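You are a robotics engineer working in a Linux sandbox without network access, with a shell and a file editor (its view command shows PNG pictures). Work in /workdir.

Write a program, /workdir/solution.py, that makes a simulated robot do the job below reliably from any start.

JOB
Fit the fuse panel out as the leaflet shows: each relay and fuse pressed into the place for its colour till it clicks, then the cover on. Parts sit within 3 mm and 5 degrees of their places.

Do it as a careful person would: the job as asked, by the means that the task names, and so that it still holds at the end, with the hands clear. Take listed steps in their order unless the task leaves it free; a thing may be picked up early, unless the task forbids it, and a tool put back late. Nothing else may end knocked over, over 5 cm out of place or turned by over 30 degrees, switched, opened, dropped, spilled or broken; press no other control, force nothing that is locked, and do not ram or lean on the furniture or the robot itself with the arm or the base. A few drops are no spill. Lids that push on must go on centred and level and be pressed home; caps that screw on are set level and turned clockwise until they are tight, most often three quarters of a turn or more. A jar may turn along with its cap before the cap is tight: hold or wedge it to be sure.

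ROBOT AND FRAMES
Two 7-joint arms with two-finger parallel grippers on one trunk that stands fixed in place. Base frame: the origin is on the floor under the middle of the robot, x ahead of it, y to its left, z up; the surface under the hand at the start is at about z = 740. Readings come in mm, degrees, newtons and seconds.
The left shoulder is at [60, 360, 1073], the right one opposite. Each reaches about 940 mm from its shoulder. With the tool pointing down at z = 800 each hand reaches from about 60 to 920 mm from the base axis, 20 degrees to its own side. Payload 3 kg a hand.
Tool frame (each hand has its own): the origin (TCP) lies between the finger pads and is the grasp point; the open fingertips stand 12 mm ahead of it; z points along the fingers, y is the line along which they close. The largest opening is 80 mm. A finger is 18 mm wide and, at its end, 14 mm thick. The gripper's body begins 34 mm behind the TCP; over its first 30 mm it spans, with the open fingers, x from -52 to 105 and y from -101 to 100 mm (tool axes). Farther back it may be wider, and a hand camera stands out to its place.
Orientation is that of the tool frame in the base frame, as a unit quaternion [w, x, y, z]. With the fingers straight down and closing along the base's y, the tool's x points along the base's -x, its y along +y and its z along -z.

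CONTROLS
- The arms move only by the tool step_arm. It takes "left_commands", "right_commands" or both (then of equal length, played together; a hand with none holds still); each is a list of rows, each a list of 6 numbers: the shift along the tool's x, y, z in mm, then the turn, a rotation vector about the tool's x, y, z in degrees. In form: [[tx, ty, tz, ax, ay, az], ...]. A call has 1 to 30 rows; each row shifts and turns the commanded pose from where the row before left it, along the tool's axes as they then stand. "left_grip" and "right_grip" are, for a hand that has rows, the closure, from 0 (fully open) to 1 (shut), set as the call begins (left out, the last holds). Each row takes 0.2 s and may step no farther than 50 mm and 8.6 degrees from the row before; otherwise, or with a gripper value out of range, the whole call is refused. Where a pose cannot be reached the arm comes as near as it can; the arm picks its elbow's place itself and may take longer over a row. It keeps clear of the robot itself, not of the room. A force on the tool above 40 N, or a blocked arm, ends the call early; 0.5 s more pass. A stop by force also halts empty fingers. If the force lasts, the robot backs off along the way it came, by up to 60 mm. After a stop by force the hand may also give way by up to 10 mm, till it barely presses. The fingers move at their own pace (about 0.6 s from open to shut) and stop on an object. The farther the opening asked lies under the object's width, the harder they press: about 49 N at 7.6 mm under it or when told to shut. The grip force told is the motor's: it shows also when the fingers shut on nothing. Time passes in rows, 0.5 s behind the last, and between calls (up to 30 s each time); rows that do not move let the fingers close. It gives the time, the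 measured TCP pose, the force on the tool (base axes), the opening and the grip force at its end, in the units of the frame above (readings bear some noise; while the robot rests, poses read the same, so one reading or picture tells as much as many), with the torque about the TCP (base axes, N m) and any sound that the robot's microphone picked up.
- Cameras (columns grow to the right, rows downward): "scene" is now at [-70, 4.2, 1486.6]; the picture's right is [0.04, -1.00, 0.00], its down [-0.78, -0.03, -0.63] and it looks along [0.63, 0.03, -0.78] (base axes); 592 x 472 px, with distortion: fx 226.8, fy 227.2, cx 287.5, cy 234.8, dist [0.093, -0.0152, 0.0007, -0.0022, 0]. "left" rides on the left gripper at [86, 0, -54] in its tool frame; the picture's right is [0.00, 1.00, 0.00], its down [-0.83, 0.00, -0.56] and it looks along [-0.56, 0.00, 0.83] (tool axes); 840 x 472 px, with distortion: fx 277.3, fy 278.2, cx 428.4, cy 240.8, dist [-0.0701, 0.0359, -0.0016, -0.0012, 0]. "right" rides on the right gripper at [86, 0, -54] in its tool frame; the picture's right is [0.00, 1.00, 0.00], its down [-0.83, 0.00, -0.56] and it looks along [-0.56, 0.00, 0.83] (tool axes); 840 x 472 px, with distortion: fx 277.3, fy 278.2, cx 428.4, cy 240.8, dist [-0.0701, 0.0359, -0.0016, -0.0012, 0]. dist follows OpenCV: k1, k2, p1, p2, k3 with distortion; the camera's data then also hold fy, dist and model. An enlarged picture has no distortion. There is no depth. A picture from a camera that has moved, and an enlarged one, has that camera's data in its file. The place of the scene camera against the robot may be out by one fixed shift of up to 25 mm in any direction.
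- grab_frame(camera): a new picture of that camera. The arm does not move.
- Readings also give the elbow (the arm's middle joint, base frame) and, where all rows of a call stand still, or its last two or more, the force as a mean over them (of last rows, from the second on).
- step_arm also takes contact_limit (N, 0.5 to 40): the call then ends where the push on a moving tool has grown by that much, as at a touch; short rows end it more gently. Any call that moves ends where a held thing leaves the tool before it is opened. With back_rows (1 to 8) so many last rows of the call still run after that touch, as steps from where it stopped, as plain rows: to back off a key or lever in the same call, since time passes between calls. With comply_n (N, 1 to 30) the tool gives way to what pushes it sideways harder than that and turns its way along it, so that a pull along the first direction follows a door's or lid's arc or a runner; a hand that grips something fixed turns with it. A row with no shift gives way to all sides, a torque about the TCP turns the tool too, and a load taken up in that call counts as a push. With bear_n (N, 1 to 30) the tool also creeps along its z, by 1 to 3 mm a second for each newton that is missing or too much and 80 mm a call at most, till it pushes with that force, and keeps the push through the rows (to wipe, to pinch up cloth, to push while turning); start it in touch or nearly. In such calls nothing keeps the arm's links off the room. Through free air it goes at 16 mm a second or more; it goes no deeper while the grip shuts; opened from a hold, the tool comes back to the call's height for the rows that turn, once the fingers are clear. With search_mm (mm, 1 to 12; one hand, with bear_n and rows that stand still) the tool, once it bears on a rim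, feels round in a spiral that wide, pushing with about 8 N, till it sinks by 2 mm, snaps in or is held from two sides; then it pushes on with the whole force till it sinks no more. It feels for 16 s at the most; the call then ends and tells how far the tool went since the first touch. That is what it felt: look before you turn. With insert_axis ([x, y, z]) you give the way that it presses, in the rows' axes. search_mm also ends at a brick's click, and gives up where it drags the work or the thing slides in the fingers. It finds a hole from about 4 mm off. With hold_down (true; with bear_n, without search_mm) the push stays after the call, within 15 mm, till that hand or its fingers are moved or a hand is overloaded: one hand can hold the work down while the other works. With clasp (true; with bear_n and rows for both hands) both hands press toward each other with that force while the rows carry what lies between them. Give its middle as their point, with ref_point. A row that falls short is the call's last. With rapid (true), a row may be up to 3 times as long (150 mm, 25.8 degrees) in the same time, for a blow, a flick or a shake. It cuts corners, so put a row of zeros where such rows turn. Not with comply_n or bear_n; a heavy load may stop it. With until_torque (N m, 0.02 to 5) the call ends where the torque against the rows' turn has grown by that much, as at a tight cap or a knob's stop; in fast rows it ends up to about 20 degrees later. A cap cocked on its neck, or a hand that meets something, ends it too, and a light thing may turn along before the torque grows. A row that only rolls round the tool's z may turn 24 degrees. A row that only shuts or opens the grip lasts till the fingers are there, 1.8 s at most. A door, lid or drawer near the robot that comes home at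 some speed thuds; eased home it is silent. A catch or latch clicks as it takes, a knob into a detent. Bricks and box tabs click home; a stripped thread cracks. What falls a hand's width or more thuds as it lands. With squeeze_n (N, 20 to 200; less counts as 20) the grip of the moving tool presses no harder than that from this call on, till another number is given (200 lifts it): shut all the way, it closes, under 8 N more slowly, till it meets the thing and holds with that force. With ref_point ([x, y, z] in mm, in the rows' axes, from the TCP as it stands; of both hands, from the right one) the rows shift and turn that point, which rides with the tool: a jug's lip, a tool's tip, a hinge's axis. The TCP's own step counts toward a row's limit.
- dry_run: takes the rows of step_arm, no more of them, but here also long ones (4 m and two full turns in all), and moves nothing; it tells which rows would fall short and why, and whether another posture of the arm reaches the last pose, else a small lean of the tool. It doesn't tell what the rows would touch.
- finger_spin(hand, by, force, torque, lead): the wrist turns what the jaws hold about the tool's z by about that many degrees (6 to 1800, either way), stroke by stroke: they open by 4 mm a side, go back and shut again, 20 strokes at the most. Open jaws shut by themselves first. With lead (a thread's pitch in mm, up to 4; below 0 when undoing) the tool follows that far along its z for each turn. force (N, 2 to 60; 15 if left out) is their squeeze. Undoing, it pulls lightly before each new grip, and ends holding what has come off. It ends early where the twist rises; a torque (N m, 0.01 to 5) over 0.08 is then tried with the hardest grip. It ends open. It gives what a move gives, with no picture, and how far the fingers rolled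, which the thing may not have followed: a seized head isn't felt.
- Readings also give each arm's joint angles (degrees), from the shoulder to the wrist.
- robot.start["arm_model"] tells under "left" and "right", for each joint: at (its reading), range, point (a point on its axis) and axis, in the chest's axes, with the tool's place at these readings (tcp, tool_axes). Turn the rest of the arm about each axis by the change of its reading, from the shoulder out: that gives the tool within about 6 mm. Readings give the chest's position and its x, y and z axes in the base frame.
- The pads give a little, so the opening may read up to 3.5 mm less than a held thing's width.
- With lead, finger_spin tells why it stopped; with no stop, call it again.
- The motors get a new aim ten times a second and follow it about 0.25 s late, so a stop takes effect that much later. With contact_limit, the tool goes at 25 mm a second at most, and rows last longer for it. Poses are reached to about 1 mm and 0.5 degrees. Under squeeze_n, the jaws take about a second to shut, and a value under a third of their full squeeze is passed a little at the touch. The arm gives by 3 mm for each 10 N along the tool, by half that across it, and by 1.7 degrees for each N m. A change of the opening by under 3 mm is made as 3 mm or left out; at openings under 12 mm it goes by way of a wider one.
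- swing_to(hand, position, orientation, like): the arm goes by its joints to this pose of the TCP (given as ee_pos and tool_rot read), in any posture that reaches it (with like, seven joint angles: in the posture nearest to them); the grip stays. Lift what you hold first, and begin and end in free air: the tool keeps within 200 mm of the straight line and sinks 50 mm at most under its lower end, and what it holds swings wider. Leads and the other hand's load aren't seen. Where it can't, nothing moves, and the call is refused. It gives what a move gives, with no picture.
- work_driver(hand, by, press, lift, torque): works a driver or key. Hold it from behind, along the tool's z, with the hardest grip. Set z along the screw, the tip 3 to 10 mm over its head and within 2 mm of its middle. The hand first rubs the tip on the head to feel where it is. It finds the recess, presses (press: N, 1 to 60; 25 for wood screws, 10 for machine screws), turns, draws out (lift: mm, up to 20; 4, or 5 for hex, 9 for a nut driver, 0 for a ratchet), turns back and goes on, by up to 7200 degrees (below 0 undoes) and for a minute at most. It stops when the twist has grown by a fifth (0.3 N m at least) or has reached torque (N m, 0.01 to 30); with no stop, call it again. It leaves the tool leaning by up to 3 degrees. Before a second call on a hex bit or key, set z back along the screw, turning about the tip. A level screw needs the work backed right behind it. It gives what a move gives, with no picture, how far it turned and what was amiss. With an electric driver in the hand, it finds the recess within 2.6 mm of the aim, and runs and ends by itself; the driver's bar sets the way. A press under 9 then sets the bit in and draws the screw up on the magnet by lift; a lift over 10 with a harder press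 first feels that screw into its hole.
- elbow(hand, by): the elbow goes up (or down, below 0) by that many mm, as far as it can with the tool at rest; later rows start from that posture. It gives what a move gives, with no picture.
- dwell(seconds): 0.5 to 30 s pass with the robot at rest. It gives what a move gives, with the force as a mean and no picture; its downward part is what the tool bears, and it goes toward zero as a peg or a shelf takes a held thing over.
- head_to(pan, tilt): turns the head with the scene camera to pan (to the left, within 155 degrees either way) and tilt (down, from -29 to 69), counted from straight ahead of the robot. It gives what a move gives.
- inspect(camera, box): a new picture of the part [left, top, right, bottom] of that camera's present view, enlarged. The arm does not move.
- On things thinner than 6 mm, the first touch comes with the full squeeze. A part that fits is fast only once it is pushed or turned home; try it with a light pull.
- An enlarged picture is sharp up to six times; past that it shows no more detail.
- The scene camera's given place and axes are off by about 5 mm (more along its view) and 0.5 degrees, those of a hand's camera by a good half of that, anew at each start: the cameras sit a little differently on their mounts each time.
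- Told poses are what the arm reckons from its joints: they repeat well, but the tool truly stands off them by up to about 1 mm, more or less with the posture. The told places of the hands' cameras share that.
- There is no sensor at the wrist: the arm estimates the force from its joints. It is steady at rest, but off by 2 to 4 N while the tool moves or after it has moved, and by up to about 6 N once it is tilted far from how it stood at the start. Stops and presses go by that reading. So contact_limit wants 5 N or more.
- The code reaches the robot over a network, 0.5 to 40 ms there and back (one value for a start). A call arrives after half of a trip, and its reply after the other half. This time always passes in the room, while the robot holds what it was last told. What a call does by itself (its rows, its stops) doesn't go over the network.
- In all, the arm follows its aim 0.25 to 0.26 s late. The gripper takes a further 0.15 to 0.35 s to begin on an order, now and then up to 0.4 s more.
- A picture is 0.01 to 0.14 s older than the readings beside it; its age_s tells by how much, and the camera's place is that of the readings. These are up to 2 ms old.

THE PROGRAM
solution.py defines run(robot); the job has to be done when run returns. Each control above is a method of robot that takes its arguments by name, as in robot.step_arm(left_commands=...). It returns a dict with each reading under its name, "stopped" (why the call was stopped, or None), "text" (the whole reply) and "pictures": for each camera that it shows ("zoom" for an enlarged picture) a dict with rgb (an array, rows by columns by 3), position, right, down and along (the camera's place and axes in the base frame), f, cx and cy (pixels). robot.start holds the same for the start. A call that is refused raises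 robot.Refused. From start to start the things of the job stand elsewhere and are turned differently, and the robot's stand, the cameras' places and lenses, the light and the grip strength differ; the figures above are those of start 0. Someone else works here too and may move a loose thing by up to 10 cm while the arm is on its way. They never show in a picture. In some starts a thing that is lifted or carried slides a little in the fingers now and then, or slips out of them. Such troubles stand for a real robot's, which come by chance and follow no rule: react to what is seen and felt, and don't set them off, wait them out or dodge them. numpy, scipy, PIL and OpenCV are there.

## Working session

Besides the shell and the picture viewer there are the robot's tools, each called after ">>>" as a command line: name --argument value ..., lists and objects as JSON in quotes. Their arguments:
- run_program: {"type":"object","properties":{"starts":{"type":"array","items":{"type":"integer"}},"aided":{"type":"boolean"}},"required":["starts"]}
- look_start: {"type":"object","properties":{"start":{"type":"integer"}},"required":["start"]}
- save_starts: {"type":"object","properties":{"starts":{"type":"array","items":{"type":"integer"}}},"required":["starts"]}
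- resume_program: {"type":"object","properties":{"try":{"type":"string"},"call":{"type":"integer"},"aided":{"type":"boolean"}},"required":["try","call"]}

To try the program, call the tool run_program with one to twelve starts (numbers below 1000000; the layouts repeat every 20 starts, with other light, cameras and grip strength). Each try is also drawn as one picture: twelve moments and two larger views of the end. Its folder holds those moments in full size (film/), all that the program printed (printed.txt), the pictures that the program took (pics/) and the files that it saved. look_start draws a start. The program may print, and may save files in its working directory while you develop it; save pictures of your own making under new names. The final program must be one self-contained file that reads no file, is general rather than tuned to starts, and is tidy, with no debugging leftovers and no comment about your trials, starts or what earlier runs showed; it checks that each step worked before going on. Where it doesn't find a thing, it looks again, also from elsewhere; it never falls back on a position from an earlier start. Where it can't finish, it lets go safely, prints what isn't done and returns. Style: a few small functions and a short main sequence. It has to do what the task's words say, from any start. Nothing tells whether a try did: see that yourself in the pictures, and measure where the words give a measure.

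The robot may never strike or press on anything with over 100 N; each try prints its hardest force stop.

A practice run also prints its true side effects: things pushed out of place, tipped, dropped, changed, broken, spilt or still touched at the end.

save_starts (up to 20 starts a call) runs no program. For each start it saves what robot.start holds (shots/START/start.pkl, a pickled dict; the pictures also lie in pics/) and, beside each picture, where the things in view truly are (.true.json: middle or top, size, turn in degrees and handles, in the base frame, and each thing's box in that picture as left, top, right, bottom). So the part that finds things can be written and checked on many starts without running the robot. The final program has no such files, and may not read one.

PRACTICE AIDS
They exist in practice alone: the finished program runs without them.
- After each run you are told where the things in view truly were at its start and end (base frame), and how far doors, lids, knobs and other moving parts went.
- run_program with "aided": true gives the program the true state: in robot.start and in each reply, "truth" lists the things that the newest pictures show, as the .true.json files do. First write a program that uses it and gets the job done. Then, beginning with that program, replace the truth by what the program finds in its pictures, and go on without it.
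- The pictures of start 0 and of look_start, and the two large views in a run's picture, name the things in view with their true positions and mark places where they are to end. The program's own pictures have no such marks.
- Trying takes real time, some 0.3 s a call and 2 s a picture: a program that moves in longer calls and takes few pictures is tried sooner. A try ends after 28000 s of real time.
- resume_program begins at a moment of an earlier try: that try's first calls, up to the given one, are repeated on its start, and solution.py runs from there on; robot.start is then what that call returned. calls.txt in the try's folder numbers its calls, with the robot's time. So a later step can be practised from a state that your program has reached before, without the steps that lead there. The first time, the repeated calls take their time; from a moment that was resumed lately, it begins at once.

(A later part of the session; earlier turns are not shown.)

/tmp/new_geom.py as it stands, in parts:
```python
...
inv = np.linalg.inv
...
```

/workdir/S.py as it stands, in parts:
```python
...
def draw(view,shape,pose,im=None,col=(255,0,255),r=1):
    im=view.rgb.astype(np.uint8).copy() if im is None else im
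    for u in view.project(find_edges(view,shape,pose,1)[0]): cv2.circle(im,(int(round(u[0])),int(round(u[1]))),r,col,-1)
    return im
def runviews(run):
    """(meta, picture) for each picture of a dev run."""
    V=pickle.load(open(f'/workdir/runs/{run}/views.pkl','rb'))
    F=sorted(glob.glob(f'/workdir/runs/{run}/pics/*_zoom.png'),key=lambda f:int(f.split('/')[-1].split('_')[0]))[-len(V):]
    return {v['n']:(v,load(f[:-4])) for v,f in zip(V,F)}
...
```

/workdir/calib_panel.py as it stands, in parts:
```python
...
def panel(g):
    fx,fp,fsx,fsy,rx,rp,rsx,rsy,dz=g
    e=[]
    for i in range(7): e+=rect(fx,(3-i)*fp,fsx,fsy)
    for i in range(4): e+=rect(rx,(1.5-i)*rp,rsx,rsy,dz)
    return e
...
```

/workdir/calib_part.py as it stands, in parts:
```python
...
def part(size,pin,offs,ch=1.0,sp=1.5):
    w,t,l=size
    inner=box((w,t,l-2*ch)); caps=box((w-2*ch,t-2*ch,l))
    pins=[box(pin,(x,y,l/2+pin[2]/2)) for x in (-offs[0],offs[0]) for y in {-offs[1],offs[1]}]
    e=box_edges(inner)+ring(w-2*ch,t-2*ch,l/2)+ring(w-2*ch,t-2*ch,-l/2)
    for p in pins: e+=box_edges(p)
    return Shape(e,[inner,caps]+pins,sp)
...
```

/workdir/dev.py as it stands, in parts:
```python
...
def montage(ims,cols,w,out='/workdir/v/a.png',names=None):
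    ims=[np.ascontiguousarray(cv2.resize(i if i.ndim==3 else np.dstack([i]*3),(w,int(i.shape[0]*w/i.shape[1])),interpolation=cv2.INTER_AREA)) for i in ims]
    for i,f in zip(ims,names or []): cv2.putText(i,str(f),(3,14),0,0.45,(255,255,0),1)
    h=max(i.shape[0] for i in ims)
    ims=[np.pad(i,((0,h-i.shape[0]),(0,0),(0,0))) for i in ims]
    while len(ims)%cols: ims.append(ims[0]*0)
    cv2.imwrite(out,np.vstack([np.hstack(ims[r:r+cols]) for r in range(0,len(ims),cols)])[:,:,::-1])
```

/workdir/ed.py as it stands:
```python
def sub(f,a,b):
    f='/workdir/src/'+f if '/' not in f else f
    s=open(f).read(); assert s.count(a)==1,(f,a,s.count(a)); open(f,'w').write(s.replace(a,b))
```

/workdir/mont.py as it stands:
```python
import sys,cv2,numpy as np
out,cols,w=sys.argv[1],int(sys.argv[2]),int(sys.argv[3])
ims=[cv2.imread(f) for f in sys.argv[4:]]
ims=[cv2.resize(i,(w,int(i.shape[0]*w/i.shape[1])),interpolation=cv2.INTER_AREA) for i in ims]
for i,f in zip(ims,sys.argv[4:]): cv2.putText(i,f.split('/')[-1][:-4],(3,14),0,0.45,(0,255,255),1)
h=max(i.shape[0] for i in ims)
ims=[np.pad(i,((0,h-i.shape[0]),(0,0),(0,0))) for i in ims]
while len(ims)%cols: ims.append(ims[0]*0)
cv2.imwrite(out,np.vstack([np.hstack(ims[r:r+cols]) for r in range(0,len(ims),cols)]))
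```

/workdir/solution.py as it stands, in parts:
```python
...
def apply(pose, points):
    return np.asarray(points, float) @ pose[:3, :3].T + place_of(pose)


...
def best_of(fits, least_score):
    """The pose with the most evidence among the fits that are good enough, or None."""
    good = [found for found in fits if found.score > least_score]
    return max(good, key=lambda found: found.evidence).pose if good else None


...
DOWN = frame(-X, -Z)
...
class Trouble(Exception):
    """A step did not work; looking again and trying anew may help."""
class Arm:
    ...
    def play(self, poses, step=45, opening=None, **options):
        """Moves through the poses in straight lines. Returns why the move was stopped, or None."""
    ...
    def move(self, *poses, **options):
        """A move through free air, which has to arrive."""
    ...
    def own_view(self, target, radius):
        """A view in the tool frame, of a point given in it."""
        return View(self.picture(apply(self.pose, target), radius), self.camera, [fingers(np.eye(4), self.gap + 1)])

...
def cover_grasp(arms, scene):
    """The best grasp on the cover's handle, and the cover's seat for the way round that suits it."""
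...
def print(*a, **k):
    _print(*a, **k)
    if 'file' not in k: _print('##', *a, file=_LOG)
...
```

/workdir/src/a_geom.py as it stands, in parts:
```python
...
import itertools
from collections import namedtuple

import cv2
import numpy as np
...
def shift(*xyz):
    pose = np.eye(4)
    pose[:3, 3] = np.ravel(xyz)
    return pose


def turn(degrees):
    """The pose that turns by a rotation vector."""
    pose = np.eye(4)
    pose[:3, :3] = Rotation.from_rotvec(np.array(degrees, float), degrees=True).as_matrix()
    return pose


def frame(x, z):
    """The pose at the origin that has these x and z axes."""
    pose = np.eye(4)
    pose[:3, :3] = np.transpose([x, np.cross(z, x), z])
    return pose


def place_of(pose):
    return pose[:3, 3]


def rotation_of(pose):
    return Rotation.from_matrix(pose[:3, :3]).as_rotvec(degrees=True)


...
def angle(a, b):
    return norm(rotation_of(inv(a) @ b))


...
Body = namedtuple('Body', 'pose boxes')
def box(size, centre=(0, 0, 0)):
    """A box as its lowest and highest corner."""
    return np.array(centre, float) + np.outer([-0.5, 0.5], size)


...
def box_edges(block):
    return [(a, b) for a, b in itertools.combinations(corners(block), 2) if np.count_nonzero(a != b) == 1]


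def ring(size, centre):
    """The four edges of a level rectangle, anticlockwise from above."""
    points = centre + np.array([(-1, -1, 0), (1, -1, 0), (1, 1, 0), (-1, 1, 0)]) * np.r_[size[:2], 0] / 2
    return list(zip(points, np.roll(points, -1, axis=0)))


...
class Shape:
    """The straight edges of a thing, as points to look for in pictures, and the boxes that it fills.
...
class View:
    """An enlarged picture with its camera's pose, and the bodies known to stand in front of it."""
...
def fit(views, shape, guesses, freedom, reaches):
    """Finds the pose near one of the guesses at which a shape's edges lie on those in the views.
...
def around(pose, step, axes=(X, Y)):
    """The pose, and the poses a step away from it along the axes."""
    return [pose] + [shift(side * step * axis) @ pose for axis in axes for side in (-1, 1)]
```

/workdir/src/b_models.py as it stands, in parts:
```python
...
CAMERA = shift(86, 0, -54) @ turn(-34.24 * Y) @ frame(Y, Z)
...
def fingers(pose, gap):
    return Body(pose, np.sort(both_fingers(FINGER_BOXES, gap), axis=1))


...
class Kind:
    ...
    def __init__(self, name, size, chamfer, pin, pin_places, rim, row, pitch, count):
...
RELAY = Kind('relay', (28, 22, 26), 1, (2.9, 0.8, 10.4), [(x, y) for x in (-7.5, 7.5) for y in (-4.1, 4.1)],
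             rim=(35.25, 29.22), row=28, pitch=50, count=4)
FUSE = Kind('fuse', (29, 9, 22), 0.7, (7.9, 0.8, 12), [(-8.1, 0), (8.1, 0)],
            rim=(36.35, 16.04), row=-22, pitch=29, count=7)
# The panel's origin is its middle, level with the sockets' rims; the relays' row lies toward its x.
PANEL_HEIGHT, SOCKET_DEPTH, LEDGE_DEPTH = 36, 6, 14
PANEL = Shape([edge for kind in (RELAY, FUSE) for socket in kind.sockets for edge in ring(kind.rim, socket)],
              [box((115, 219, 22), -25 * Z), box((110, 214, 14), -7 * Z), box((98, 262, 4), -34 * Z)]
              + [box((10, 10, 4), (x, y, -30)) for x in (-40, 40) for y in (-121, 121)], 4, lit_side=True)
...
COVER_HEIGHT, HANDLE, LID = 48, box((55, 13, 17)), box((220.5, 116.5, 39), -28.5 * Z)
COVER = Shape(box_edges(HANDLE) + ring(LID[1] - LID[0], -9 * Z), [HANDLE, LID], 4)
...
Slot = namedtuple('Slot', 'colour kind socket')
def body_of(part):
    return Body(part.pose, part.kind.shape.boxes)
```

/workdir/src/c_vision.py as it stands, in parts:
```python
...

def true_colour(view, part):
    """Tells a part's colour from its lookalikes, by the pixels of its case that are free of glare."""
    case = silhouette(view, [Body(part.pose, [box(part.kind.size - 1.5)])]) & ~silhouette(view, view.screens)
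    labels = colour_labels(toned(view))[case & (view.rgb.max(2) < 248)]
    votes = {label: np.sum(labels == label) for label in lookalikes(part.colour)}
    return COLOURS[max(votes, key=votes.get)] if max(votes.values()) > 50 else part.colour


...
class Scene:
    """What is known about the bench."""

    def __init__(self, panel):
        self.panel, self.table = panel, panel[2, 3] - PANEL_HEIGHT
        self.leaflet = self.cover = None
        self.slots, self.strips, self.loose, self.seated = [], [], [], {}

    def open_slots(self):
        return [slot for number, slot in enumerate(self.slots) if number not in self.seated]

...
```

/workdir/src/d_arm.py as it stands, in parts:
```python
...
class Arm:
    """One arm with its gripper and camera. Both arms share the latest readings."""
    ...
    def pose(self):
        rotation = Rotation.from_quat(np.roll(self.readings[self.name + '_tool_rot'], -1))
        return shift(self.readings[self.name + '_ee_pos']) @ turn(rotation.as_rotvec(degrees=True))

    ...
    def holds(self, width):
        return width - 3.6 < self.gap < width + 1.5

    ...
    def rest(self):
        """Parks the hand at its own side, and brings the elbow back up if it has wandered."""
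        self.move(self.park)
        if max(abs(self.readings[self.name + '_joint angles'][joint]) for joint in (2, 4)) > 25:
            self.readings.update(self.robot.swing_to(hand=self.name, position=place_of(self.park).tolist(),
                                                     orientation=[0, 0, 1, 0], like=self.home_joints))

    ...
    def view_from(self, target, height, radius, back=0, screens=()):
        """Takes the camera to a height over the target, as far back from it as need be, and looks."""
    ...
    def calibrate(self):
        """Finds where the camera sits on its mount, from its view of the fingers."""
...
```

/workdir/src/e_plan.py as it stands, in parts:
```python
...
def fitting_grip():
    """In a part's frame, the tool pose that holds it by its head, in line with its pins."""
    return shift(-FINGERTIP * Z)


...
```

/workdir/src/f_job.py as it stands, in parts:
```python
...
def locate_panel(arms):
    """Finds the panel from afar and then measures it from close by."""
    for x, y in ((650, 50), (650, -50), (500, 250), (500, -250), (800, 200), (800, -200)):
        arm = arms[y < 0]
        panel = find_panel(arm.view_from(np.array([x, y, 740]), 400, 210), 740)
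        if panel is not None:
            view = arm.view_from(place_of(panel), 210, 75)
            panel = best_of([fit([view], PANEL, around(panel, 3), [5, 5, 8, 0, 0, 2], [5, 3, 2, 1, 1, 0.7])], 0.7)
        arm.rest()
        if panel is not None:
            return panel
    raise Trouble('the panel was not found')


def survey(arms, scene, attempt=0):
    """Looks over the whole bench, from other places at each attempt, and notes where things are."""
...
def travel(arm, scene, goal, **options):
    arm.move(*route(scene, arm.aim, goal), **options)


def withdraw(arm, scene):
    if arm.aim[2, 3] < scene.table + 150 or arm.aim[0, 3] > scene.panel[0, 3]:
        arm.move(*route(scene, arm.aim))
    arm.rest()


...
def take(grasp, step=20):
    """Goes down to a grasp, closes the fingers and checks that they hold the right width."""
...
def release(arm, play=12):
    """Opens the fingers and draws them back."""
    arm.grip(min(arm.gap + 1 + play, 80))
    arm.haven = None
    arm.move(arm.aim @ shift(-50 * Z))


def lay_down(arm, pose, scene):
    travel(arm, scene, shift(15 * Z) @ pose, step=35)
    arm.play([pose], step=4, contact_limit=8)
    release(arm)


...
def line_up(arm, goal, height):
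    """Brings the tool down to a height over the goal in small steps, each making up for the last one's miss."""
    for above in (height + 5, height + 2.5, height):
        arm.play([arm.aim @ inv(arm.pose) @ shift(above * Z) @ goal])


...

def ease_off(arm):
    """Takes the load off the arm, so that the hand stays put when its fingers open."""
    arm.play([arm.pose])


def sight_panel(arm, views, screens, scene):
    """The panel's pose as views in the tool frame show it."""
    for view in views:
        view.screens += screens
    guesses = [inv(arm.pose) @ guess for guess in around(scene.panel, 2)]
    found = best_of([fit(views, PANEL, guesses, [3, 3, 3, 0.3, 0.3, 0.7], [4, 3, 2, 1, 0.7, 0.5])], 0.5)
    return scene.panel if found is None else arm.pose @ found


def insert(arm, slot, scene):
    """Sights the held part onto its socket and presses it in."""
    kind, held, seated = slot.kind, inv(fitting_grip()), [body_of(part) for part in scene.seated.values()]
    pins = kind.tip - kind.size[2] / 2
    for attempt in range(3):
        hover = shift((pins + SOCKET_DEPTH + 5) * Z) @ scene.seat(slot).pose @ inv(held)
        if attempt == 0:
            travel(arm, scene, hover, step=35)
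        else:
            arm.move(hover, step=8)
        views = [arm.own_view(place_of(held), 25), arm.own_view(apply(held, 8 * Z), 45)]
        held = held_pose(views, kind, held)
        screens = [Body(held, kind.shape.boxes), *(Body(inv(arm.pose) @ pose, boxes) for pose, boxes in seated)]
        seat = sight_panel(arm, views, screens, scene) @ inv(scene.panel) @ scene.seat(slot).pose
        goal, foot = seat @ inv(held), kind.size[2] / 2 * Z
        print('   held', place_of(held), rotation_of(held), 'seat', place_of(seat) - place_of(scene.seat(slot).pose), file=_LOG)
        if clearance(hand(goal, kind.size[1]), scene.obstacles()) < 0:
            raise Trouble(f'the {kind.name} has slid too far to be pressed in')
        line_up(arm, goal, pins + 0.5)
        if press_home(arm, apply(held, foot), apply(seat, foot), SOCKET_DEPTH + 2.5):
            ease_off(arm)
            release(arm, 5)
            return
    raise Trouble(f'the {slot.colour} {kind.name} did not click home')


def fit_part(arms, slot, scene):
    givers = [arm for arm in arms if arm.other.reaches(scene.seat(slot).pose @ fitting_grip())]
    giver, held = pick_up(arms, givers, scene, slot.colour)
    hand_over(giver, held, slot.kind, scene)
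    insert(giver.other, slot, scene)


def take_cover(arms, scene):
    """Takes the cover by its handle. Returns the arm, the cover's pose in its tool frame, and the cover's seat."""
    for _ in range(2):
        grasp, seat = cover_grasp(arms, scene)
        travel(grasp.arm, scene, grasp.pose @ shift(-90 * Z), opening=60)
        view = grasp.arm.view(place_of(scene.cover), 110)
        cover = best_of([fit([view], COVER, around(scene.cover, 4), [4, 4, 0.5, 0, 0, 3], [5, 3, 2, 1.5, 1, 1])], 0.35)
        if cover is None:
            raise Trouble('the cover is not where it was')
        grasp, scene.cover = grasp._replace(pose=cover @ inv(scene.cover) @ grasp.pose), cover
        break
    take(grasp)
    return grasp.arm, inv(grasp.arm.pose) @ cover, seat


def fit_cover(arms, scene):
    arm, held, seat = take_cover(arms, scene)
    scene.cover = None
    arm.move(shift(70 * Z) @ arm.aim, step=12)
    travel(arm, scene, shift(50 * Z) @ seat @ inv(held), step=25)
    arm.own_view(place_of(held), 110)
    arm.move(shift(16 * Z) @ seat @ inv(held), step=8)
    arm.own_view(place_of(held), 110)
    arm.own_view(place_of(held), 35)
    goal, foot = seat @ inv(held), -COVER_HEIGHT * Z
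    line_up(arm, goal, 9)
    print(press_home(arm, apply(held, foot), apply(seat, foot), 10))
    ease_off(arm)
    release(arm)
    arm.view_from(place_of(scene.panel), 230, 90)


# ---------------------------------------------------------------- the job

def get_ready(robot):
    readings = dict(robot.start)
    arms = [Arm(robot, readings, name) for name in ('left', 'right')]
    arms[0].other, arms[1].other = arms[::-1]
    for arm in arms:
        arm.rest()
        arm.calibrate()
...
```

View /workdir/v/a.png

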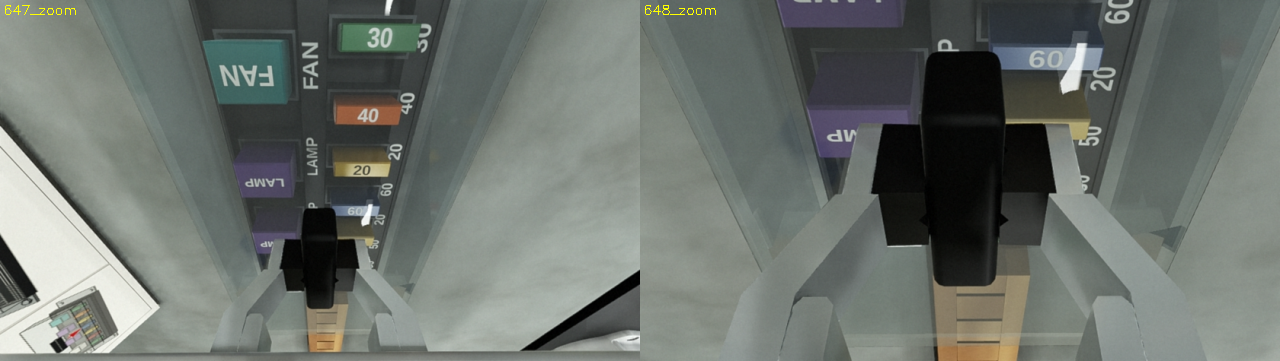

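```bash
cd /workdir && cat > t_cov2.py <<'E'
from S import *
R=runviews('021_start0')
ks=list(R); ims=[]
for n in ks[-4:-1]:
    v,p=R[n]
    view=View(p,v['camera'],[fingers(np.eye(4),v['gap']+1)])
    print(n,v['tool'][:3,3],v['f'])
    exp=shift(0,0,4.2)@frame(X,-Z)
    for sh,name in ((COVER,'cover'),(Shape(box_edges(HANDLE),[HANDLE,LID],2),'handle')):
      for off in (np.eye(4),shift(3,0,2)@turn(4*Y),shift(-3,0,3)@turn(-4*Y)):
        g=[shift(x,0,0)@turn(sw*Y)@off@exp for x in (-4,0,4) for sw in (-4,0,4)]
        f=fit([view],sh,g,[4,0.7,3,0.7,3,1],[5,3,2,1.5,1,1])
        print(name,round(f.score,2),place_of(f.pose),rotation_of(f.pose@inv(exp)))
      if name=='cover': ims.append(draw(view,sh,f.pose))
montage(ims[1:],2,640)
E
python t_cov2.py
```

```text
42 [575.2 -50.6 864.2] 277.7
cover 0.71 [-2.25  0.07  4.51] [0.39 0.19 0.02]
cover 0.71 [-1.97  0.04  4.49] [0.36 0.18 0.02]
cover 0.71 [-2.17  0.05  4.51] [0.37 0.19 0.02]
handle 0.72 [ 0.62 -0.02  2.16] [ 0.15  3.38 -0.12]
handle 0.72 [ 0.39 -0.02  2.36] [ 0.14  3.16 -0.13]
handle 0.7 [-0.51 -0.01  3.13] [ 0.11  2.12 -0.16]
44 [575.3 -50.6 830.3] 277.7
cover 0.67 [-2.26  0.04  4.52] [0.39 0.26 0.06]
cover 0.67 [-2.17  0.03  4.51] [0.38 0.25 0.06]
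cover 0.67 [-2.24  0.04  4.52] [0.39 0.26 0.06]
handle 0.72 [ 0.4  -0.02  2.29] [ 0.1   3.34 -0.12]
handle 0.72 [ 0.18 -0.02  2.49] [ 0.09  3.13 -0.14]
handle 0.7 [-0.69 -0.02  3.25] [ 0.05  2.07 -0.18]
45 [575.3 -50.6 830.3] 644.7
cover 0.75 [-1.93  0.02  4.44] [ 0.25  0.23 -0.06]
cover 0.75 [-2.02  0.03  4.45] [ 0.26  0.24 -0.06]
cover 0.75 [-2.08  0.03  4.46] [ 0.26  0.25 -0.06]
handle 0.78 [0.41 0.04 2.41] [ 0.05  2.97 -0.04]
handle 0.79 [0.47 0.04 2.35] [ 0.06  3.12 -0.03]
handle 0.76 [-0.09  0.04  2.82] [ 0.05  2.43 -0.05]
```

View /workdir/v/a.png

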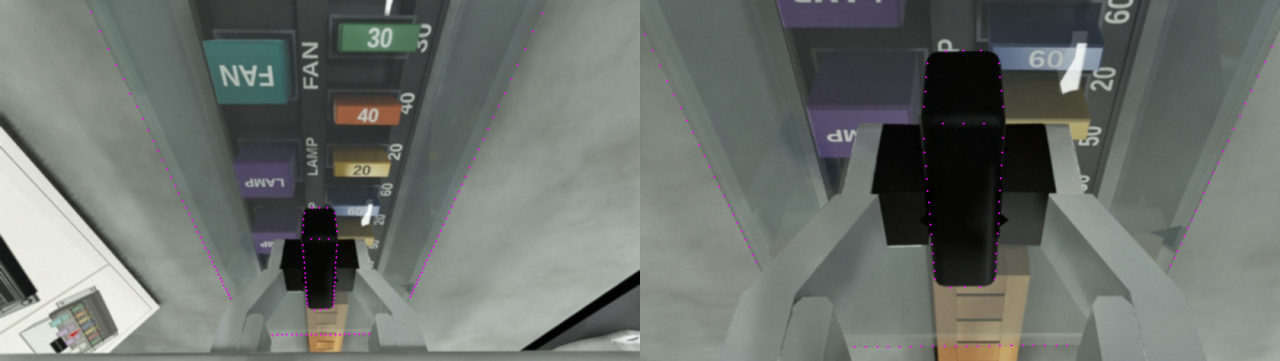

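```bash
cd /workdir && cat > t_cov3.py <<'E'
from S import *
R=runviews('021_start0')
ks=list(R); ims=[]
sc=Scene(shift(575.16,-50.07,776.29))
sc.slots = [Slot(c,k,so) for c,(k,so) in zip('white purple purple teal green red yellow blue yellow orange green'.split(),[(k,so) for k in (RELAY,FUSE) for so in k.sockets])]
sc.seated = {n: sc.seat(s) for n,s in enumerate(sc.slots)}
held=shift(-2.1,0,4.5)@frame(X,-Z)
for n in ks[-4:]:
    v,p=R[n]; T=v['tool']
    scr=[fingers(np.eye(4),v['gap']+1)]+[Body(inv(T)@b.pose,b.boxes) for b in map(body_of,sc.seated.values())]+[Body(held,[HANDLE])]
    view=View(p,v['camera'],scr)
    g=[inv(T)@x for x in around(sc.panel,2)]
    f=fit([view],PANEL,g,[3,3,3,.3,.3,.7],[4,3,2,1,.7,.5])
    print(n,round(f.score,2),round(f.evidence),place_of(T@f.pose),rotation_of(T@f.pose))
    ims.append(draw(view,PANEL,f.pose))
    # parts' heads
    E=[e for s in sc.slots for e in ring(s.kind.size[:2]-1,s.socket+(s.kind.size[2]-6)*Z)]
    H=Shape(E,[box((1,1,1),-100*Z)],2)
    view.screens=[fingers(np.eye(4),v['gap']+1),Body(held,[HANDLE])]
    f=fit([view],H,g,[3,3,3,.3,.3,.7],[4,3,2,1,.7,.5])
    print('  heads',round(f.score,2),round(f.evidence),place_of(T@f.pose),rotation_of(T@f.pose))
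    if n==ks[-1]:
        view=View(p,T@v['camera'])
        seat=sc.panel@shift(34*Z)@turn(90*Z)
        f=fit([view],COVER,around(seat,2),[3,3,3,2,2,2],[4,3,2,1,1]); print('cover',f.score,place_of(f.pose),rotation_of(f.pose@inv(seat)))
montage(ims[:2],2,640)
E
python t_cov3.py
```

```text
42 0.52 44 [576.17 -50.46 776.23] [-0.01 -0.02 -0.16]
  heads 0.67 150 [575.66 -50.45 776.29] [-0.3  -0.02  0.2 ]
44 0.47 29 [575.78 -50.26 776.24] [ 0.03 -0.01 -0.19]
  heads 0.64 109 [576.26 -50.31 776.25] [-0.2  -0.07  0.4 ]
45 0.4 6 [575.69 -50.12 776.  ] [ 0.   -0.03 -0.13]
  heads 0.64 36 [576.14 -50.68 776.65] [-0.05 -0.06  0.27]
104 0.7 128 [575.2  -50.   776.07] [ 0.04  0.03 -0.21]
  heads 0.72 229 [575.98 -49.91 775.87] [-0.08 -0.17  0.05]
cover 0.619556495291644 [574.45 -49.53 811.94] [ 0.04  0.16 -0.15]
```

```bash
cd /workdir && python - <<'E'
from ed import sub
sub('b_models.py',"PANEL_HEIGHT, SOCKET_DEPTH, LEDGE_DEPTH = 36, 6, 14","PANEL_HEIGHT, SOCKET_DEPTH, LEDGE_DEPTH = 36, 6, 12")
s=open('src/f_job.py').read()
a=s.index('def take_cover'); b=s.index('# ---------------------------------------------------------------- the job')
s=s[:a]+'''def take_cover(arms, scene):
    """Takes the cover by its handle. Returns the arm, the cover's pose in its tool frame, and the cover's seat."""
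    grasp, seat = cover_grasp(arms, scene)
    arm = grasp.arm
    travel(arm, scene, grasp.pose @ shift(-90 * Z), opening=60)
    view = arm.view(place_of(scene.cover), 110)
    cover = best_of([fit([view], COVER, around(scene.cover, 4), [4, 4, 0.5, 0, 0, 3], [5, 3, 2, 1.5, 1, 1])], 0.35)
    if cover is None:
        raise Trouble('the cover is not where it was')
    take(grasp._replace(pose=cover @ inv(scene.cover) @ grasp.pose))
    scene.cover = None
    return arm, inv(arm.pose) @ cover, seat


def fit_cover(arms, scene):
    arm, held, seat = take_cover(arms, scene)
    arm.move(shift(70 * Z) @ arm.aim, step=12)
    travel(arm, scene, shift(40 * Z) @ seat @ inv(held), step=25)
    views = [arm.own_view(place_of(held), 110), arm.own_view(place_of(held), 35)]
    guesses = [shift(x, 0, 0) @ turn(swing * Y) @ held for x in (-4, 0, 4) for swing in (-4, 0, 4)]
    held = best_of([fit(views, COVER, guesses, [4, 0.7, 3, 0.7, 3, 1], [5, 3, 2, 1.5, 1, 1])], 0.4)
    seated = [body_of(part) for part in scene.seated.values()]
    screens = [Body(held, [HANDLE]), *(Body(inv(arm.pose) @ pose, boxes) for pose, boxes in seated)]
    seat = sight_panel(arm, views, screens, scene) @ inv(scene.panel) @ seat
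    goal, foot = seat @ inv(held), -COVER_HEIGHT * Z
    print(place_of(held), place_of(seat))
    arm.move(shift(16 * Z) @ goal, step=8)
    line_up(arm, goal, 6)
    print('before', apply(arm.pose @ held, foot) - apply(seat, foot), arm.force)
    arm.play([arm.aim], bear_n=25, search_mm=4)
    print(arm.readings['text'])
    print('after', apply(arm.pose @ held, foot) - apply(seat, foot), arm.force)
    arm.aim = arm.pose
    arm.play([arm.aim])
    print('eased', apply(arm.pose @ held, foot) - apply(seat, foot), arm.force)
    side = arm.other
    tool = shift(place_of(scene.panel) + (-20, 215, 40)) @ frame(Z, -Y) @ turn(-8 * Y)
    side.move(shift(100 * Y + 100 * Z) @ tool, tool, opening=80)
    side.view(place_of(scene.panel) + (-50, 110, -10), 25)
    for _ in range(4):
        arm.play([shift(1.5 * Z) @ arm.aim])
        print('pull', apply(arm.pose @ held, foot) - apply(seat, foot), arm.force)
    arm.move(shift(10 * Z) @ arm.aim)
    side.view(place_of(scene.panel) + (-50, 110, -10), 25)


'''+s[b:]
open('src/f_job.py','w').write(s)
E
sed -i 's/\[3, 2, 1, 1, 0.7\])\], 0.7)/XX/' src/f_job.py; grep -n "0.7)$" src/f_job.py; sed -i 's/\[5, 3, 2, 1, 1, 0.7\])\], 0.7)/[5, 3, 2, 1, 1, 0.7])], 0.6)/' src/f_job.py; ./build dev; cat x_cover.txt >> solution.py
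```

```text
12:            panel = best_of([fit([view], PANEL, around(panel, 3), [5, 5, 8, 0, 0, 2], [5, 3, 2, 1, 1, 0.7])], 0.7)
1266 solution.py
```

```bash
cd /workdir && python - <<'E'
from ed import sub
sub('f_job.py',"""tool = shift(place_of(scene.panel) + (-20, 215, 40)) @ frame(Z, -Y) @ turn(-8 * Y)
    side.move(shift(100 * Y + 100 * Z) @ tool, tool, opening=80)""","""tool = shift(440, 70, 805) @ turn(-40 * Y) @ DOWN
    side.move(shift(100 * Y + 100 * Z) @ tool, tool, opening=80)""")
s=open('src/f_job.py').read().replace("(-50, 110, -10), 25","(-57, 105, -10), 25");open('src/f_job.py','w').write(s)
E
./build dev; cat x_cover.txt >> solution.py; python -c "
from S import *
print((turn(-40*Y)@DOWN)[:3,:3])"
```

```text
1266 solution.py
[[-0.77  0.    0.64]
 [ 0.    1.    0.  ]
 [-0.64  0.   -0.77]]
```

>>> resume_program --try "020_start0" --call 550

```text
start 0: the program ran to its end; ended at 792 s after 48 calls; force stops 0; side effects: panel cover is still touched; picture: runs/022_start0/film.png
truly, at the start (base frame, mm): fuse panel cover middle [759.0, -443.0, 768.0], turned 110.0 degrees; green blade fuse middle [605.0, 437.0, 744.0], turned 82.0 degrees; red blade fuse middle [690.0, 359.0, 744.0], turned 98.0 degrees; yellow blade fuse middle [717.0, 124.0, 744.0], turned -47.0 degrees; blue blade fuse middle [415.0, 58.0, 744.0], turned 68.0 degrees; yellow blade fuse middle [652.0, 212.0, 744.0], turned -32.0 degrees; orange blade fuse middle [373.0, 132.0, 744.0], turned 0.0 degrees; green blade fuse middle [655.0, 123.0, 744.0], turned -20.0 degrees; white plug-in relay middle [626.0, -230.0, 751.0], turned -137.0 degrees; purple plug-in relay middle [722.0, -223.0, 751.0], turned 46.0 degrees; purple plug-in relay middle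 [734.0, -35.0, 751.0], turned -8.0 degrees; teal plug-in relay middle [461.0, -69.0, 751.0], turned -120.0 degrees; relay strip middle [535.0, -335.0, 749.0], turned -90.0 degrees; fuse strip middle [565.0, 255.0, 749.0], turned -90.0 degrees; leaflet middle [889.0, -38.0, 873.0], turned -90.0 degrees
truly, at the end (base frame, mm): fuse panel cover middle [576.0, -49.0, 809.0], turned 90.0 degrees; green blade fuse middle [553.0, -137.0, 775.0], turned 90.0 degrees; red blade fuse middle [553.0, 8.0, 775.0], turned 90.0 degrees; yellow blade fuse middle [553.0, -79.0, 775.0], turned 90.0 degrees; blue blade fuse middle [553.0, -50.0, 775.0], turned 90.0 degrees; yellow blade fuse middle [553.0, -21.0, 775.0], turned 90.0 degrees; orange blade fuse middle [553.0, -108.0, 775.0], turned 90.0 degrees; green blade fuse middle [553.0, 37.0, 775.0], turned 90.0 degrees; white plug-in relay middle [603.0, 25.0, 778.0], turned -90.0 degrees; purple plug-in relay middle [603.0, -25.0, 778.0], turned -90.0 degrees; purple plug-in relay middle [603.0, -75.0, 778.0], turned -90.0 degrees; teal plug-in relay middle [603.0, -125.0, 778.0], turned -90.0 degrees; fuse strip middle [565.0, 255.0, 749.0], turned -90.0 degrees; relay strip middle [535.0, -335.0, 749.0], turned -90.0 degrees; leaflet middle [889.0, -38.0, 873.0], turned -90.0 degrees
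[-0.95  0.01  4.34] [575.83 -50.41 811.98]
before [0.19 0.03 6.18] [-2.1 -2.3 -1.3]
clock: 784.3
left_ee_pos: [400.3, 469.3, 1010.8]
left_tool_rot: [0.0, 0.001, 1.0, 0.002]
left_wrist_force: [0.2, -1.3, -0.5]
left_mean force: [0.72, -1.12, -1.05]
left_ft_torque: [0.21, -0.01, 0.0]
left_finger_gap: 79.9
left_grip_force: 0.0
left_joint angles: [-18.9, -29.6, 1.2, 157.5, 0.5, 52.0, -18.3]
left_elbow: [-18.8, 331.0, 1387.9]
right_ee_pos: [575.5, -51.1, 815.5]
right_tool_rot: [-0.004, -0.705, 0.71, 0.0]
right_wrist_force: [-4.2, -0.6, 5.5]
right_mean force: [-2.35, -1.23, 7.16]
right_ft_torque: [-0.36, -0.5, 0.14]
right_finger_gap: 13.8
right_grip_force: 49.5
right_joint angles: [26.5, 31.6, 4.4, 115.3, -4.3, 33.8, -55.8]
right_elbow: [267.9, -248.9, 1299.1]
right joints allow a turn about the tool's z of: [210.0, -180.0]
the right tool went since the first touch: [-0.2, 0.0, -0.5]
chest position: [-0.1, -0.2, 1073.1]
chest axes: [[1.0, 0.0, 0.0001], [0.0, 1.0, 0.0], [-0.0001, 0.0, 1.0]]
head pan, tilt: [2.5, 51.0]
stops so far: 2, the hardest at 44 N
after [-0.4  -0.12 -0.83] [-4.2 -0.6  5.5]
eased [-0.4  -0.12 -0.83] [-6.3 -2.4  6.5]
pull [-0.53 -0.49 -0.83] [-2.8  0.4  4. ]
pull [-0.98 -0.34 -0.83] [-0.3  1.2  1.2]
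pull [-1.   -0.62 -0.43] [-1.9 -1.4 -1.9]
pull [-0.88 -0.59  0.87] [-2.2 -0.8 -3. ]
```

```bash
cd /workdir && tail -16 runs/022_start0/log.txt | cut -c1-150; python mont.py v/a.png 2 640 $(ls runs/022_start0/pics/*.png | tail -2)
```

```text
## after [-0.4  -0.12 -0.83] [-4.2 -0.6  5.5]
39 t785 step_ right=1 -> [575.5, -51.1, 815.5] F [-6.3, -2.4, 6.5] gap 13.8 q [26, 32, 4, 115, -4, 34, -56]  ['stops so far: 2, the hardest at 44 N']
## eased [-0.4  -0.12 -0.83] [-6.3 -2.4  6.5]
40 t788 step_ left=12 left_grip=0.0 -> [439.7, 70.2, 803.8] F [-1.5, 0.8, 3.1] gap 79.9 q [-78, -44, 132, 152, 16, -22, 53]  ['stops so far: 2, the ha
41 inspect {'camera': 'left', 'box': [334, 237, 476, 317]} 
42 t789 step_ right=1 -> [575.3, -51.4, 815.5] F [-2.8, 0.4, 4.0] gap 13.8 q [26, 32, 4, 115, -4, 34, -56]  ['stops so far: 2, the hardest at 44 N']
## pull [-0.53 -0.49 -0.83] [-2.8  0.4  4. ]
43 t790 step_ right=1 -> [575.0, -51.4, 815.5] F [-0.3, 1.2, 1.2] gap 13.8 q [26, 32, 4, 115, -4, 34, -56]  ['stops so far: 2, the hardest at 44 N']
## pull [-0.98 -0.34 -0.83] [-0.3  1.2  1.2]
44 t790 step_ right=1 -> [575.2, -51.6, 815.9] F [-1.9, -1.4, -1.9] gap 13.8 q [26, 32, 5, 115, -4, 34, -56]  ['stops so far: 2, the hardest at 44 N']
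## pull [-1.   -0.62 -0.43] [-1.9 -1.4 -1.9]
45 t791 step_ right=1 -> [575.4, -51.5, 817.2] F [-2.2, -0.8, -3.0] gap 13.8 q [26, 31, 5, 115, -4, 34, -56]  ['stops so far: 2, the hardest at 44 N']
## pull [-0.88 -0.59  0.87] [-2.2 -0.8 -3. ]
46 t792 step_ right=1 -> [574.3, -51.7, 827.0] F [-2.4, -0.8, -3.5] gap 13.8 q [26, 30, 5, 116, -4, 35, -56]  ['stops so far: 2, the hardest at 44 N']
47 t792 step_ right=1 -> [576.3, -50.5, 832.7] F [-2.4, -1.6, -5.2] gap 13.8 q [26, 30, 5, 116, -4, 36, -56]  ['stops so far: 2, the hardest at 44 N']
48 inspect {'camera': 'left', 'box': [334, 237, 476, 317]} 
```

View /workdir/v/a.png

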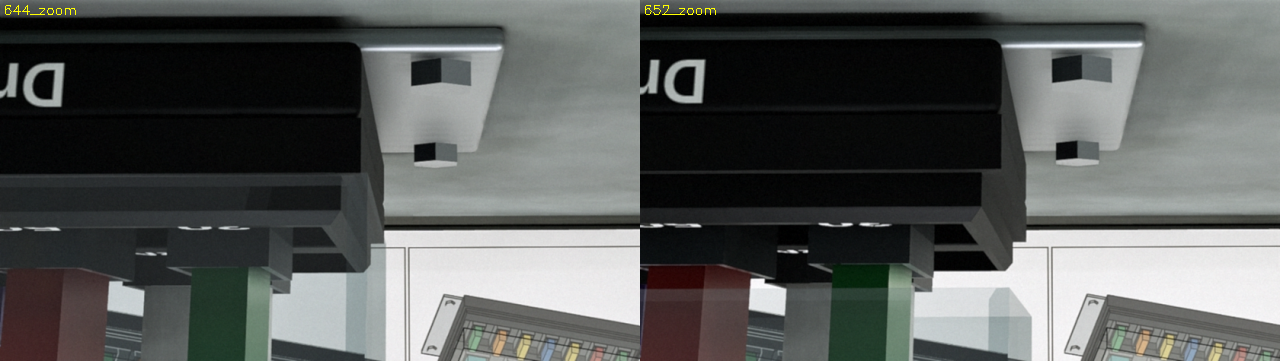

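```bash
cd /workdir
python - <<'E'
from ed import sub
sub('b_models.py',"= 36, 6, 12\n","= 36, 6, 12.5\n")
s=open('src/f_job.py').read()
a=s.index('def take_cover')
s=s[:a]+'''# ---------------------------------------------------------------- the cover

def take_cover(arms, scene):
    """Takes the cover by its handle. Returns the arm, the cover's pose in its tool frame, and the cover's seat."""
    if scene.cover is None:
        raise Trouble('the cover was not found')
    grasp, seat = cover_grasp(arms, scene)
    arm = grasp.arm
    travel(arm, scene, grasp.pose @ shift(-90 * Z), opening=60)
    view = arm.view(place_of(scene.cover), 110)
    cover = best_of([fit([view], COVER, around(scene.cover, 4), [4, 4, 0.5, 0, 0, 3], [5, 3, 2, 1.5, 1, 1])], 0.35)
    if cover is None:
        raise Trouble('the cover is not where it was')
    take(grasp._replace(pose=cover @ inv(scene.cover) @ grasp.pose))
    scene.cover = None
    return arm, inv(arm.pose) @ cover, seat


def set_cover(arm, held, seat, scene):
    """Sights the held cover onto the panel and presses it down over the lip; tells whether it reached the ledge."""
    views = [arm.own_view(place_of(held), radius) for radius in (110, 35)]
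    held = fit_held_cover(views, held)
    if held is None:
        raise Trouble('the cover is not in the fingers as it should be')
    goal = sight_panel(arm, views, Body(held, [HANDLE]), scene) @ inv(scene.panel) @ seat @ inv(held)
    arm.move(shift(16 * Z) @ goal, step=8)
    line_up(arm, goal, 6)
    arm.play([arm.aim], bear_n=25, search_mm=4)
    ease_off(arm)
    arm.play([shift(-10 * Z) @ arm.aim], step=4)
    ease_off(arm)
    print('   cover', place_of(held), place_of(arm.pose) - place_of(goal), file=_LOG)
    return arm.pose[2, 3] < goal[2, 3] + 1.2


def fit_cover(arms, scene):
    arm, held, seat = take_cover(arms, scene)
    arm.move(shift(70 * Z) @ arm.aim, step=12)
    hover = shift(40 * Z) @ seat @ inv(held)
    travel(arm, scene, hover, step=25)
    for _ in range(3):
        if set_cover(arm, held, seat, scene):
            release(arm)
            return check_cover(arm, seat, scene)
        arm.move(shift(30 * Z) @ arm.aim, hover, step=8)
    raise Trouble('the cover did not go down onto its ledge')


def check_cover(arm, seat, scene):
    view = arm.view_from(place_of(scene.panel), 240, 95)
    found = fit([view], COVER, around(seat, 3), [3, 3, 3, 2, 2, 2], [4, 3, 2, 1, 1])
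    print('   check', found.score, place_of(found.pose) - place_of(seat), angle(found.pose, seat), file=_LOG)


# ---------------------------------------------------------------- the job

SETBACKS = 16


def get_ready(robot):
    readings = dict(robot.start)
    arms = [Arm(robot, readings, name) for name in ('left', 'right')]
    arms[0].other, arms[1].other = arms[::-1]
    return arms


def work(arms, scene, attempt):
    """Does what is left of the job."""
    for arm in arms:
        if arm.camera is CAMERA:
            arm.rest()
            arm.calibrate()
    if scene.panel is None:
        scene.panel = locate_panel(arms)
    survey(arms, scene, attempt)
    for number, slot in enumerate(scene.slots):
        if number not in scene.seated:
            fit_part(arms, number, scene)
    fit_cover(arms, scene)


def let_go(arms, scene):
    """Frees both hands and parks them. What a hand still holds is set down first."""
    for arm in sorted(arms, key=lambda arm: arm.haven is not None):
        arm.aim = arm.pose
        with suppress(Trouble, arm.robot.Refused):
            if arm.haven is not None and arm.gap > 3:
                lay_down(arm, arm.haven, scene)
            elif not arm.parked:
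                release(arm)
        with suppress(Trouble, arm.robot.Refused):
            withdraw(arm, scene)


def run(robot):
    arms, scene = get_ready(robot), Scene()
    for attempt in range(SETBACKS):
        try:
            work(arms, scene, attempt)
            return
        except (Trouble, robot.Refused) as trouble:
            print(f'Setback: {trouble}.')
        finally:
            let_go(arms, scene)
    left = [f'{slot.colour} {slot.kind.name}' for slot in scene.open_slots()] if scene.slots else ['all parts']
    print('Not fitted: ' + ', '.join([*left, 'the cover']) + '.')
'''
open('src/f_job.py','w').write(s)
sub('a_geom.py',"from collections import namedtuple\n","from collections import namedtuple\nfrom contextlib import suppress\n")
sub('c_vision.py','''    def __init__(self, panel):
        self.panel, self.table = panel, panel[2, 3] - PANEL_HEIGHT
        self.leaflet = self.cover = None
        self.slots, self.strips, self.loose, self.seated = [], [], [], {}
''','''    def __init__(self):
        self.panel = self.leaflet = self.cover = None
        self.slots, self.strips, self.loose, self.seated = [], [], [], {}

    @property
    def table(self):
        return self.panel[2, 3] - PANEL_HEIGHT
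''')
sub('c_vision.py','''def true_colour(''','''def fit_held_cover(views, expected):
    guesses = [shift(x, 0, z) @ turn(swing * Y) @ expected
               for x, z in itertools.product((-5, 0, 5), (0, 5)) for swing in (-10, -5, 0, 5, 10)]
    return best_of([fit(views, COVER, guesses, [4, 0.7, 3, 0.7, 3, 1], [5, 3, 2, 1.5, 1, 1])], 0.4)


def true_colour(''')
sub('f_job.py','''def sight_panel(arm, views, screens, scene):
    """The panel's pose as views in the tool frame show it."""
    for view in views:
        view.screens += screens
''','''def sight_panel(arm, views, load, scene):
    """The panel's pose as views in the tool frame show it, past the body that the hand holds."""
    for view in views:
        view.screens += [load, *(Body(inv(arm.pose) @ part.pose, part.kind.shape.boxes) for part in scene.seated.values())]
''')
sub('f_job.py',"[4, 3, 2, 1, 0.7, 0.5])], 0.5)","[4, 3, 2, 1, 0.7, 0.5])], 0.4)")
sub('f_job.py','''    kind, held, seated = slot.kind, inv(fitting_grip()), [body_of(part) for part in scene.seated.values()]
''','''    kind, held = slot.kind, inv(fitting_grip())
''')
sub('f_job.py','''        screens = [Body(held, kind.shape.boxes), *(Body(inv(arm.pose) @ pose, boxes) for pose, boxes in seated)]
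        seat = sight_panel(arm, views, screens, scene)''','''        seat = sight_panel(arm, views, Body(held, kind.shape.boxes), scene)''')
sub('f_job.py','''            ease_off(arm)
            release(arm, 5)
            return
''','''            return
''')
sub('f_job.py','''def fit_part(arms, slot, scene):
    givers''','''def fit_part(arms, number, scene):
    slot = scene.slots[number]
    givers''')
sub('f_job.py','''    insert(giver.other, slot, scene)
''','''    insert(giver.other, slot, scene)
    scene.seated[number] = scene.seat(slot)
    ease_off(giver.other)
    release(giver.other, 5)
    withdraw(giver.other, scene)
''')
E
grep -n "Scene(" *.py src/*.py | grep -v solution
```

```text
t_cov3.py:4:sc=Scene(shift(575.16,-50.07,776.29))
t_parts.py:7:    sc=Scene(shift(P+[2,0,0])); sc.slots=slots; sc.leaflet=find_leaflet(V,740); sc.strips=find_strips(V,740)
t_parts.py:12:    sc=Scene(panel); sc.slots=slots; sc.leaflet=L; sc.cover=C; sc.strips=[Body(*b) for b in st]; sc.loose=[Part(c,RELAY if k=='relay' else FUSE,p) for c,k,p in parts]
src/f_job.py:360:    arms, scene = get_ready(robot), Scene()
```

```bash
cd /workdir && cat t_parts.py; sed -i 's/sc=Scene(shift(P+\[2,0,0\]));/sc=Scene(); sc.panel=shift(P);/; s/sc=Scene(panel);/sc=Scene(); sc.panel=shift(-2*X)@panel;/' t_parts.py; ./build dev
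```

```text
from S import *
import sys
code=dict(w='white',p='purple',t='teal',g='green',r='red',y='yellow',b='blue',o='orange')
slots=[Slot(code[c],k,so) for c,(k,so) in zip('wpptgrybyog',[(k,so) for k in (RELAY,FUSE) for so in k.sockets])]
def world(s):
    D,T,P=data(s); V=[dview(D[k],s) for k in ('left_near','right_near','left_far','right_far')]
    sc=Scene(shift(P+[2,0,0])); sc.slots=slots; sc.leaflet=find_leaflet(V,740); sc.strips=find_strips(V,740)
    sc.cover=find_cover(V,740,sc.obstacles())
    return D,T,P,V,sc
def cached(s):
    parts,panel,L,st,C=pickle.load(open(f'/tmp/world{s}.pkl','rb'))
    sc=Scene(panel); sc.slots=slots; sc.leaflet=L; sc.cover=C; sc.strips=[Body(*b) for b in st]; sc.loose=[Part(c,RELAY if k=='relay' else FUSE,p) for c,k,p in parts]
    return sc
if __name__=='__main__':
  for s in map(int,sys.argv[1:]):
    D,T,P,V,sc=world(s); t0=time.time()
    for v in V: v.screens.append(Body(sc.leaflet,LEAFLET.boxes))
    parts=find_parts(V,sc); t1=time.time()
    tp=[t for t in T if t['size'][0]<30]; out=[]
    for i,p in enumerate(parts):
        c=apply(p.pose,[0,0,(p.kind.tip-p.kind.size[2]/2)/2]); t=min(tp,key=lambda t:norm(c-t['centre'])); e=norm(c-t['centre'])
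        if e>3.5 or p.pose[2,1]<.9 or not t['name'].startswith(p.colour): out.append((i,p.colour,round(e,1),round(p.pose[2,1],2),(place_of(p.pose)-P).round().tolist()))
    print(s,len(parts),'%.1fs'%(t1-t0),out if s!=12 else '')
    if len(parts)<11: print([(t['name'],t['centre']-P) for t in tp if min(norm(place_of(p.pose)-t['centre']) for p in parts)>15])
    if 'odd0' in D:
        v=dview(D['odd0'],s); i=min(range(len(parts)),key=lambda i:norm(v.project(place_of(parts[i].pose))-v.size/2))
        import S; b=S.best_of; S.best_of=lambda f,l:(print('   odd',[(round(x[1],2),round(x[2])) for x in f]),b(f,l))[1]
        q=fit_lying(v,parts[i],sc.floor_at(place_of(parts[i].pose)))
        if q is None: q=fit_anyhow([v],parts[i])
        S.best_of=b; print('   %.1fs'%(time.time()-t1),parts[i].colour,(place_of(q).round(1),q[2,:3].round(2)))
        parts[i]=face_up(parts[i]._replace(pose=q))
    pickle.dump(([(p.colour,p.kind.name,p.pose) for p in parts],sc.panel,sc.leaflet,[tuple(b) for b in sc.strips],sc.cover),open(f'/tmp/world{s}.pkl','wb'))
1316 solution.py
```

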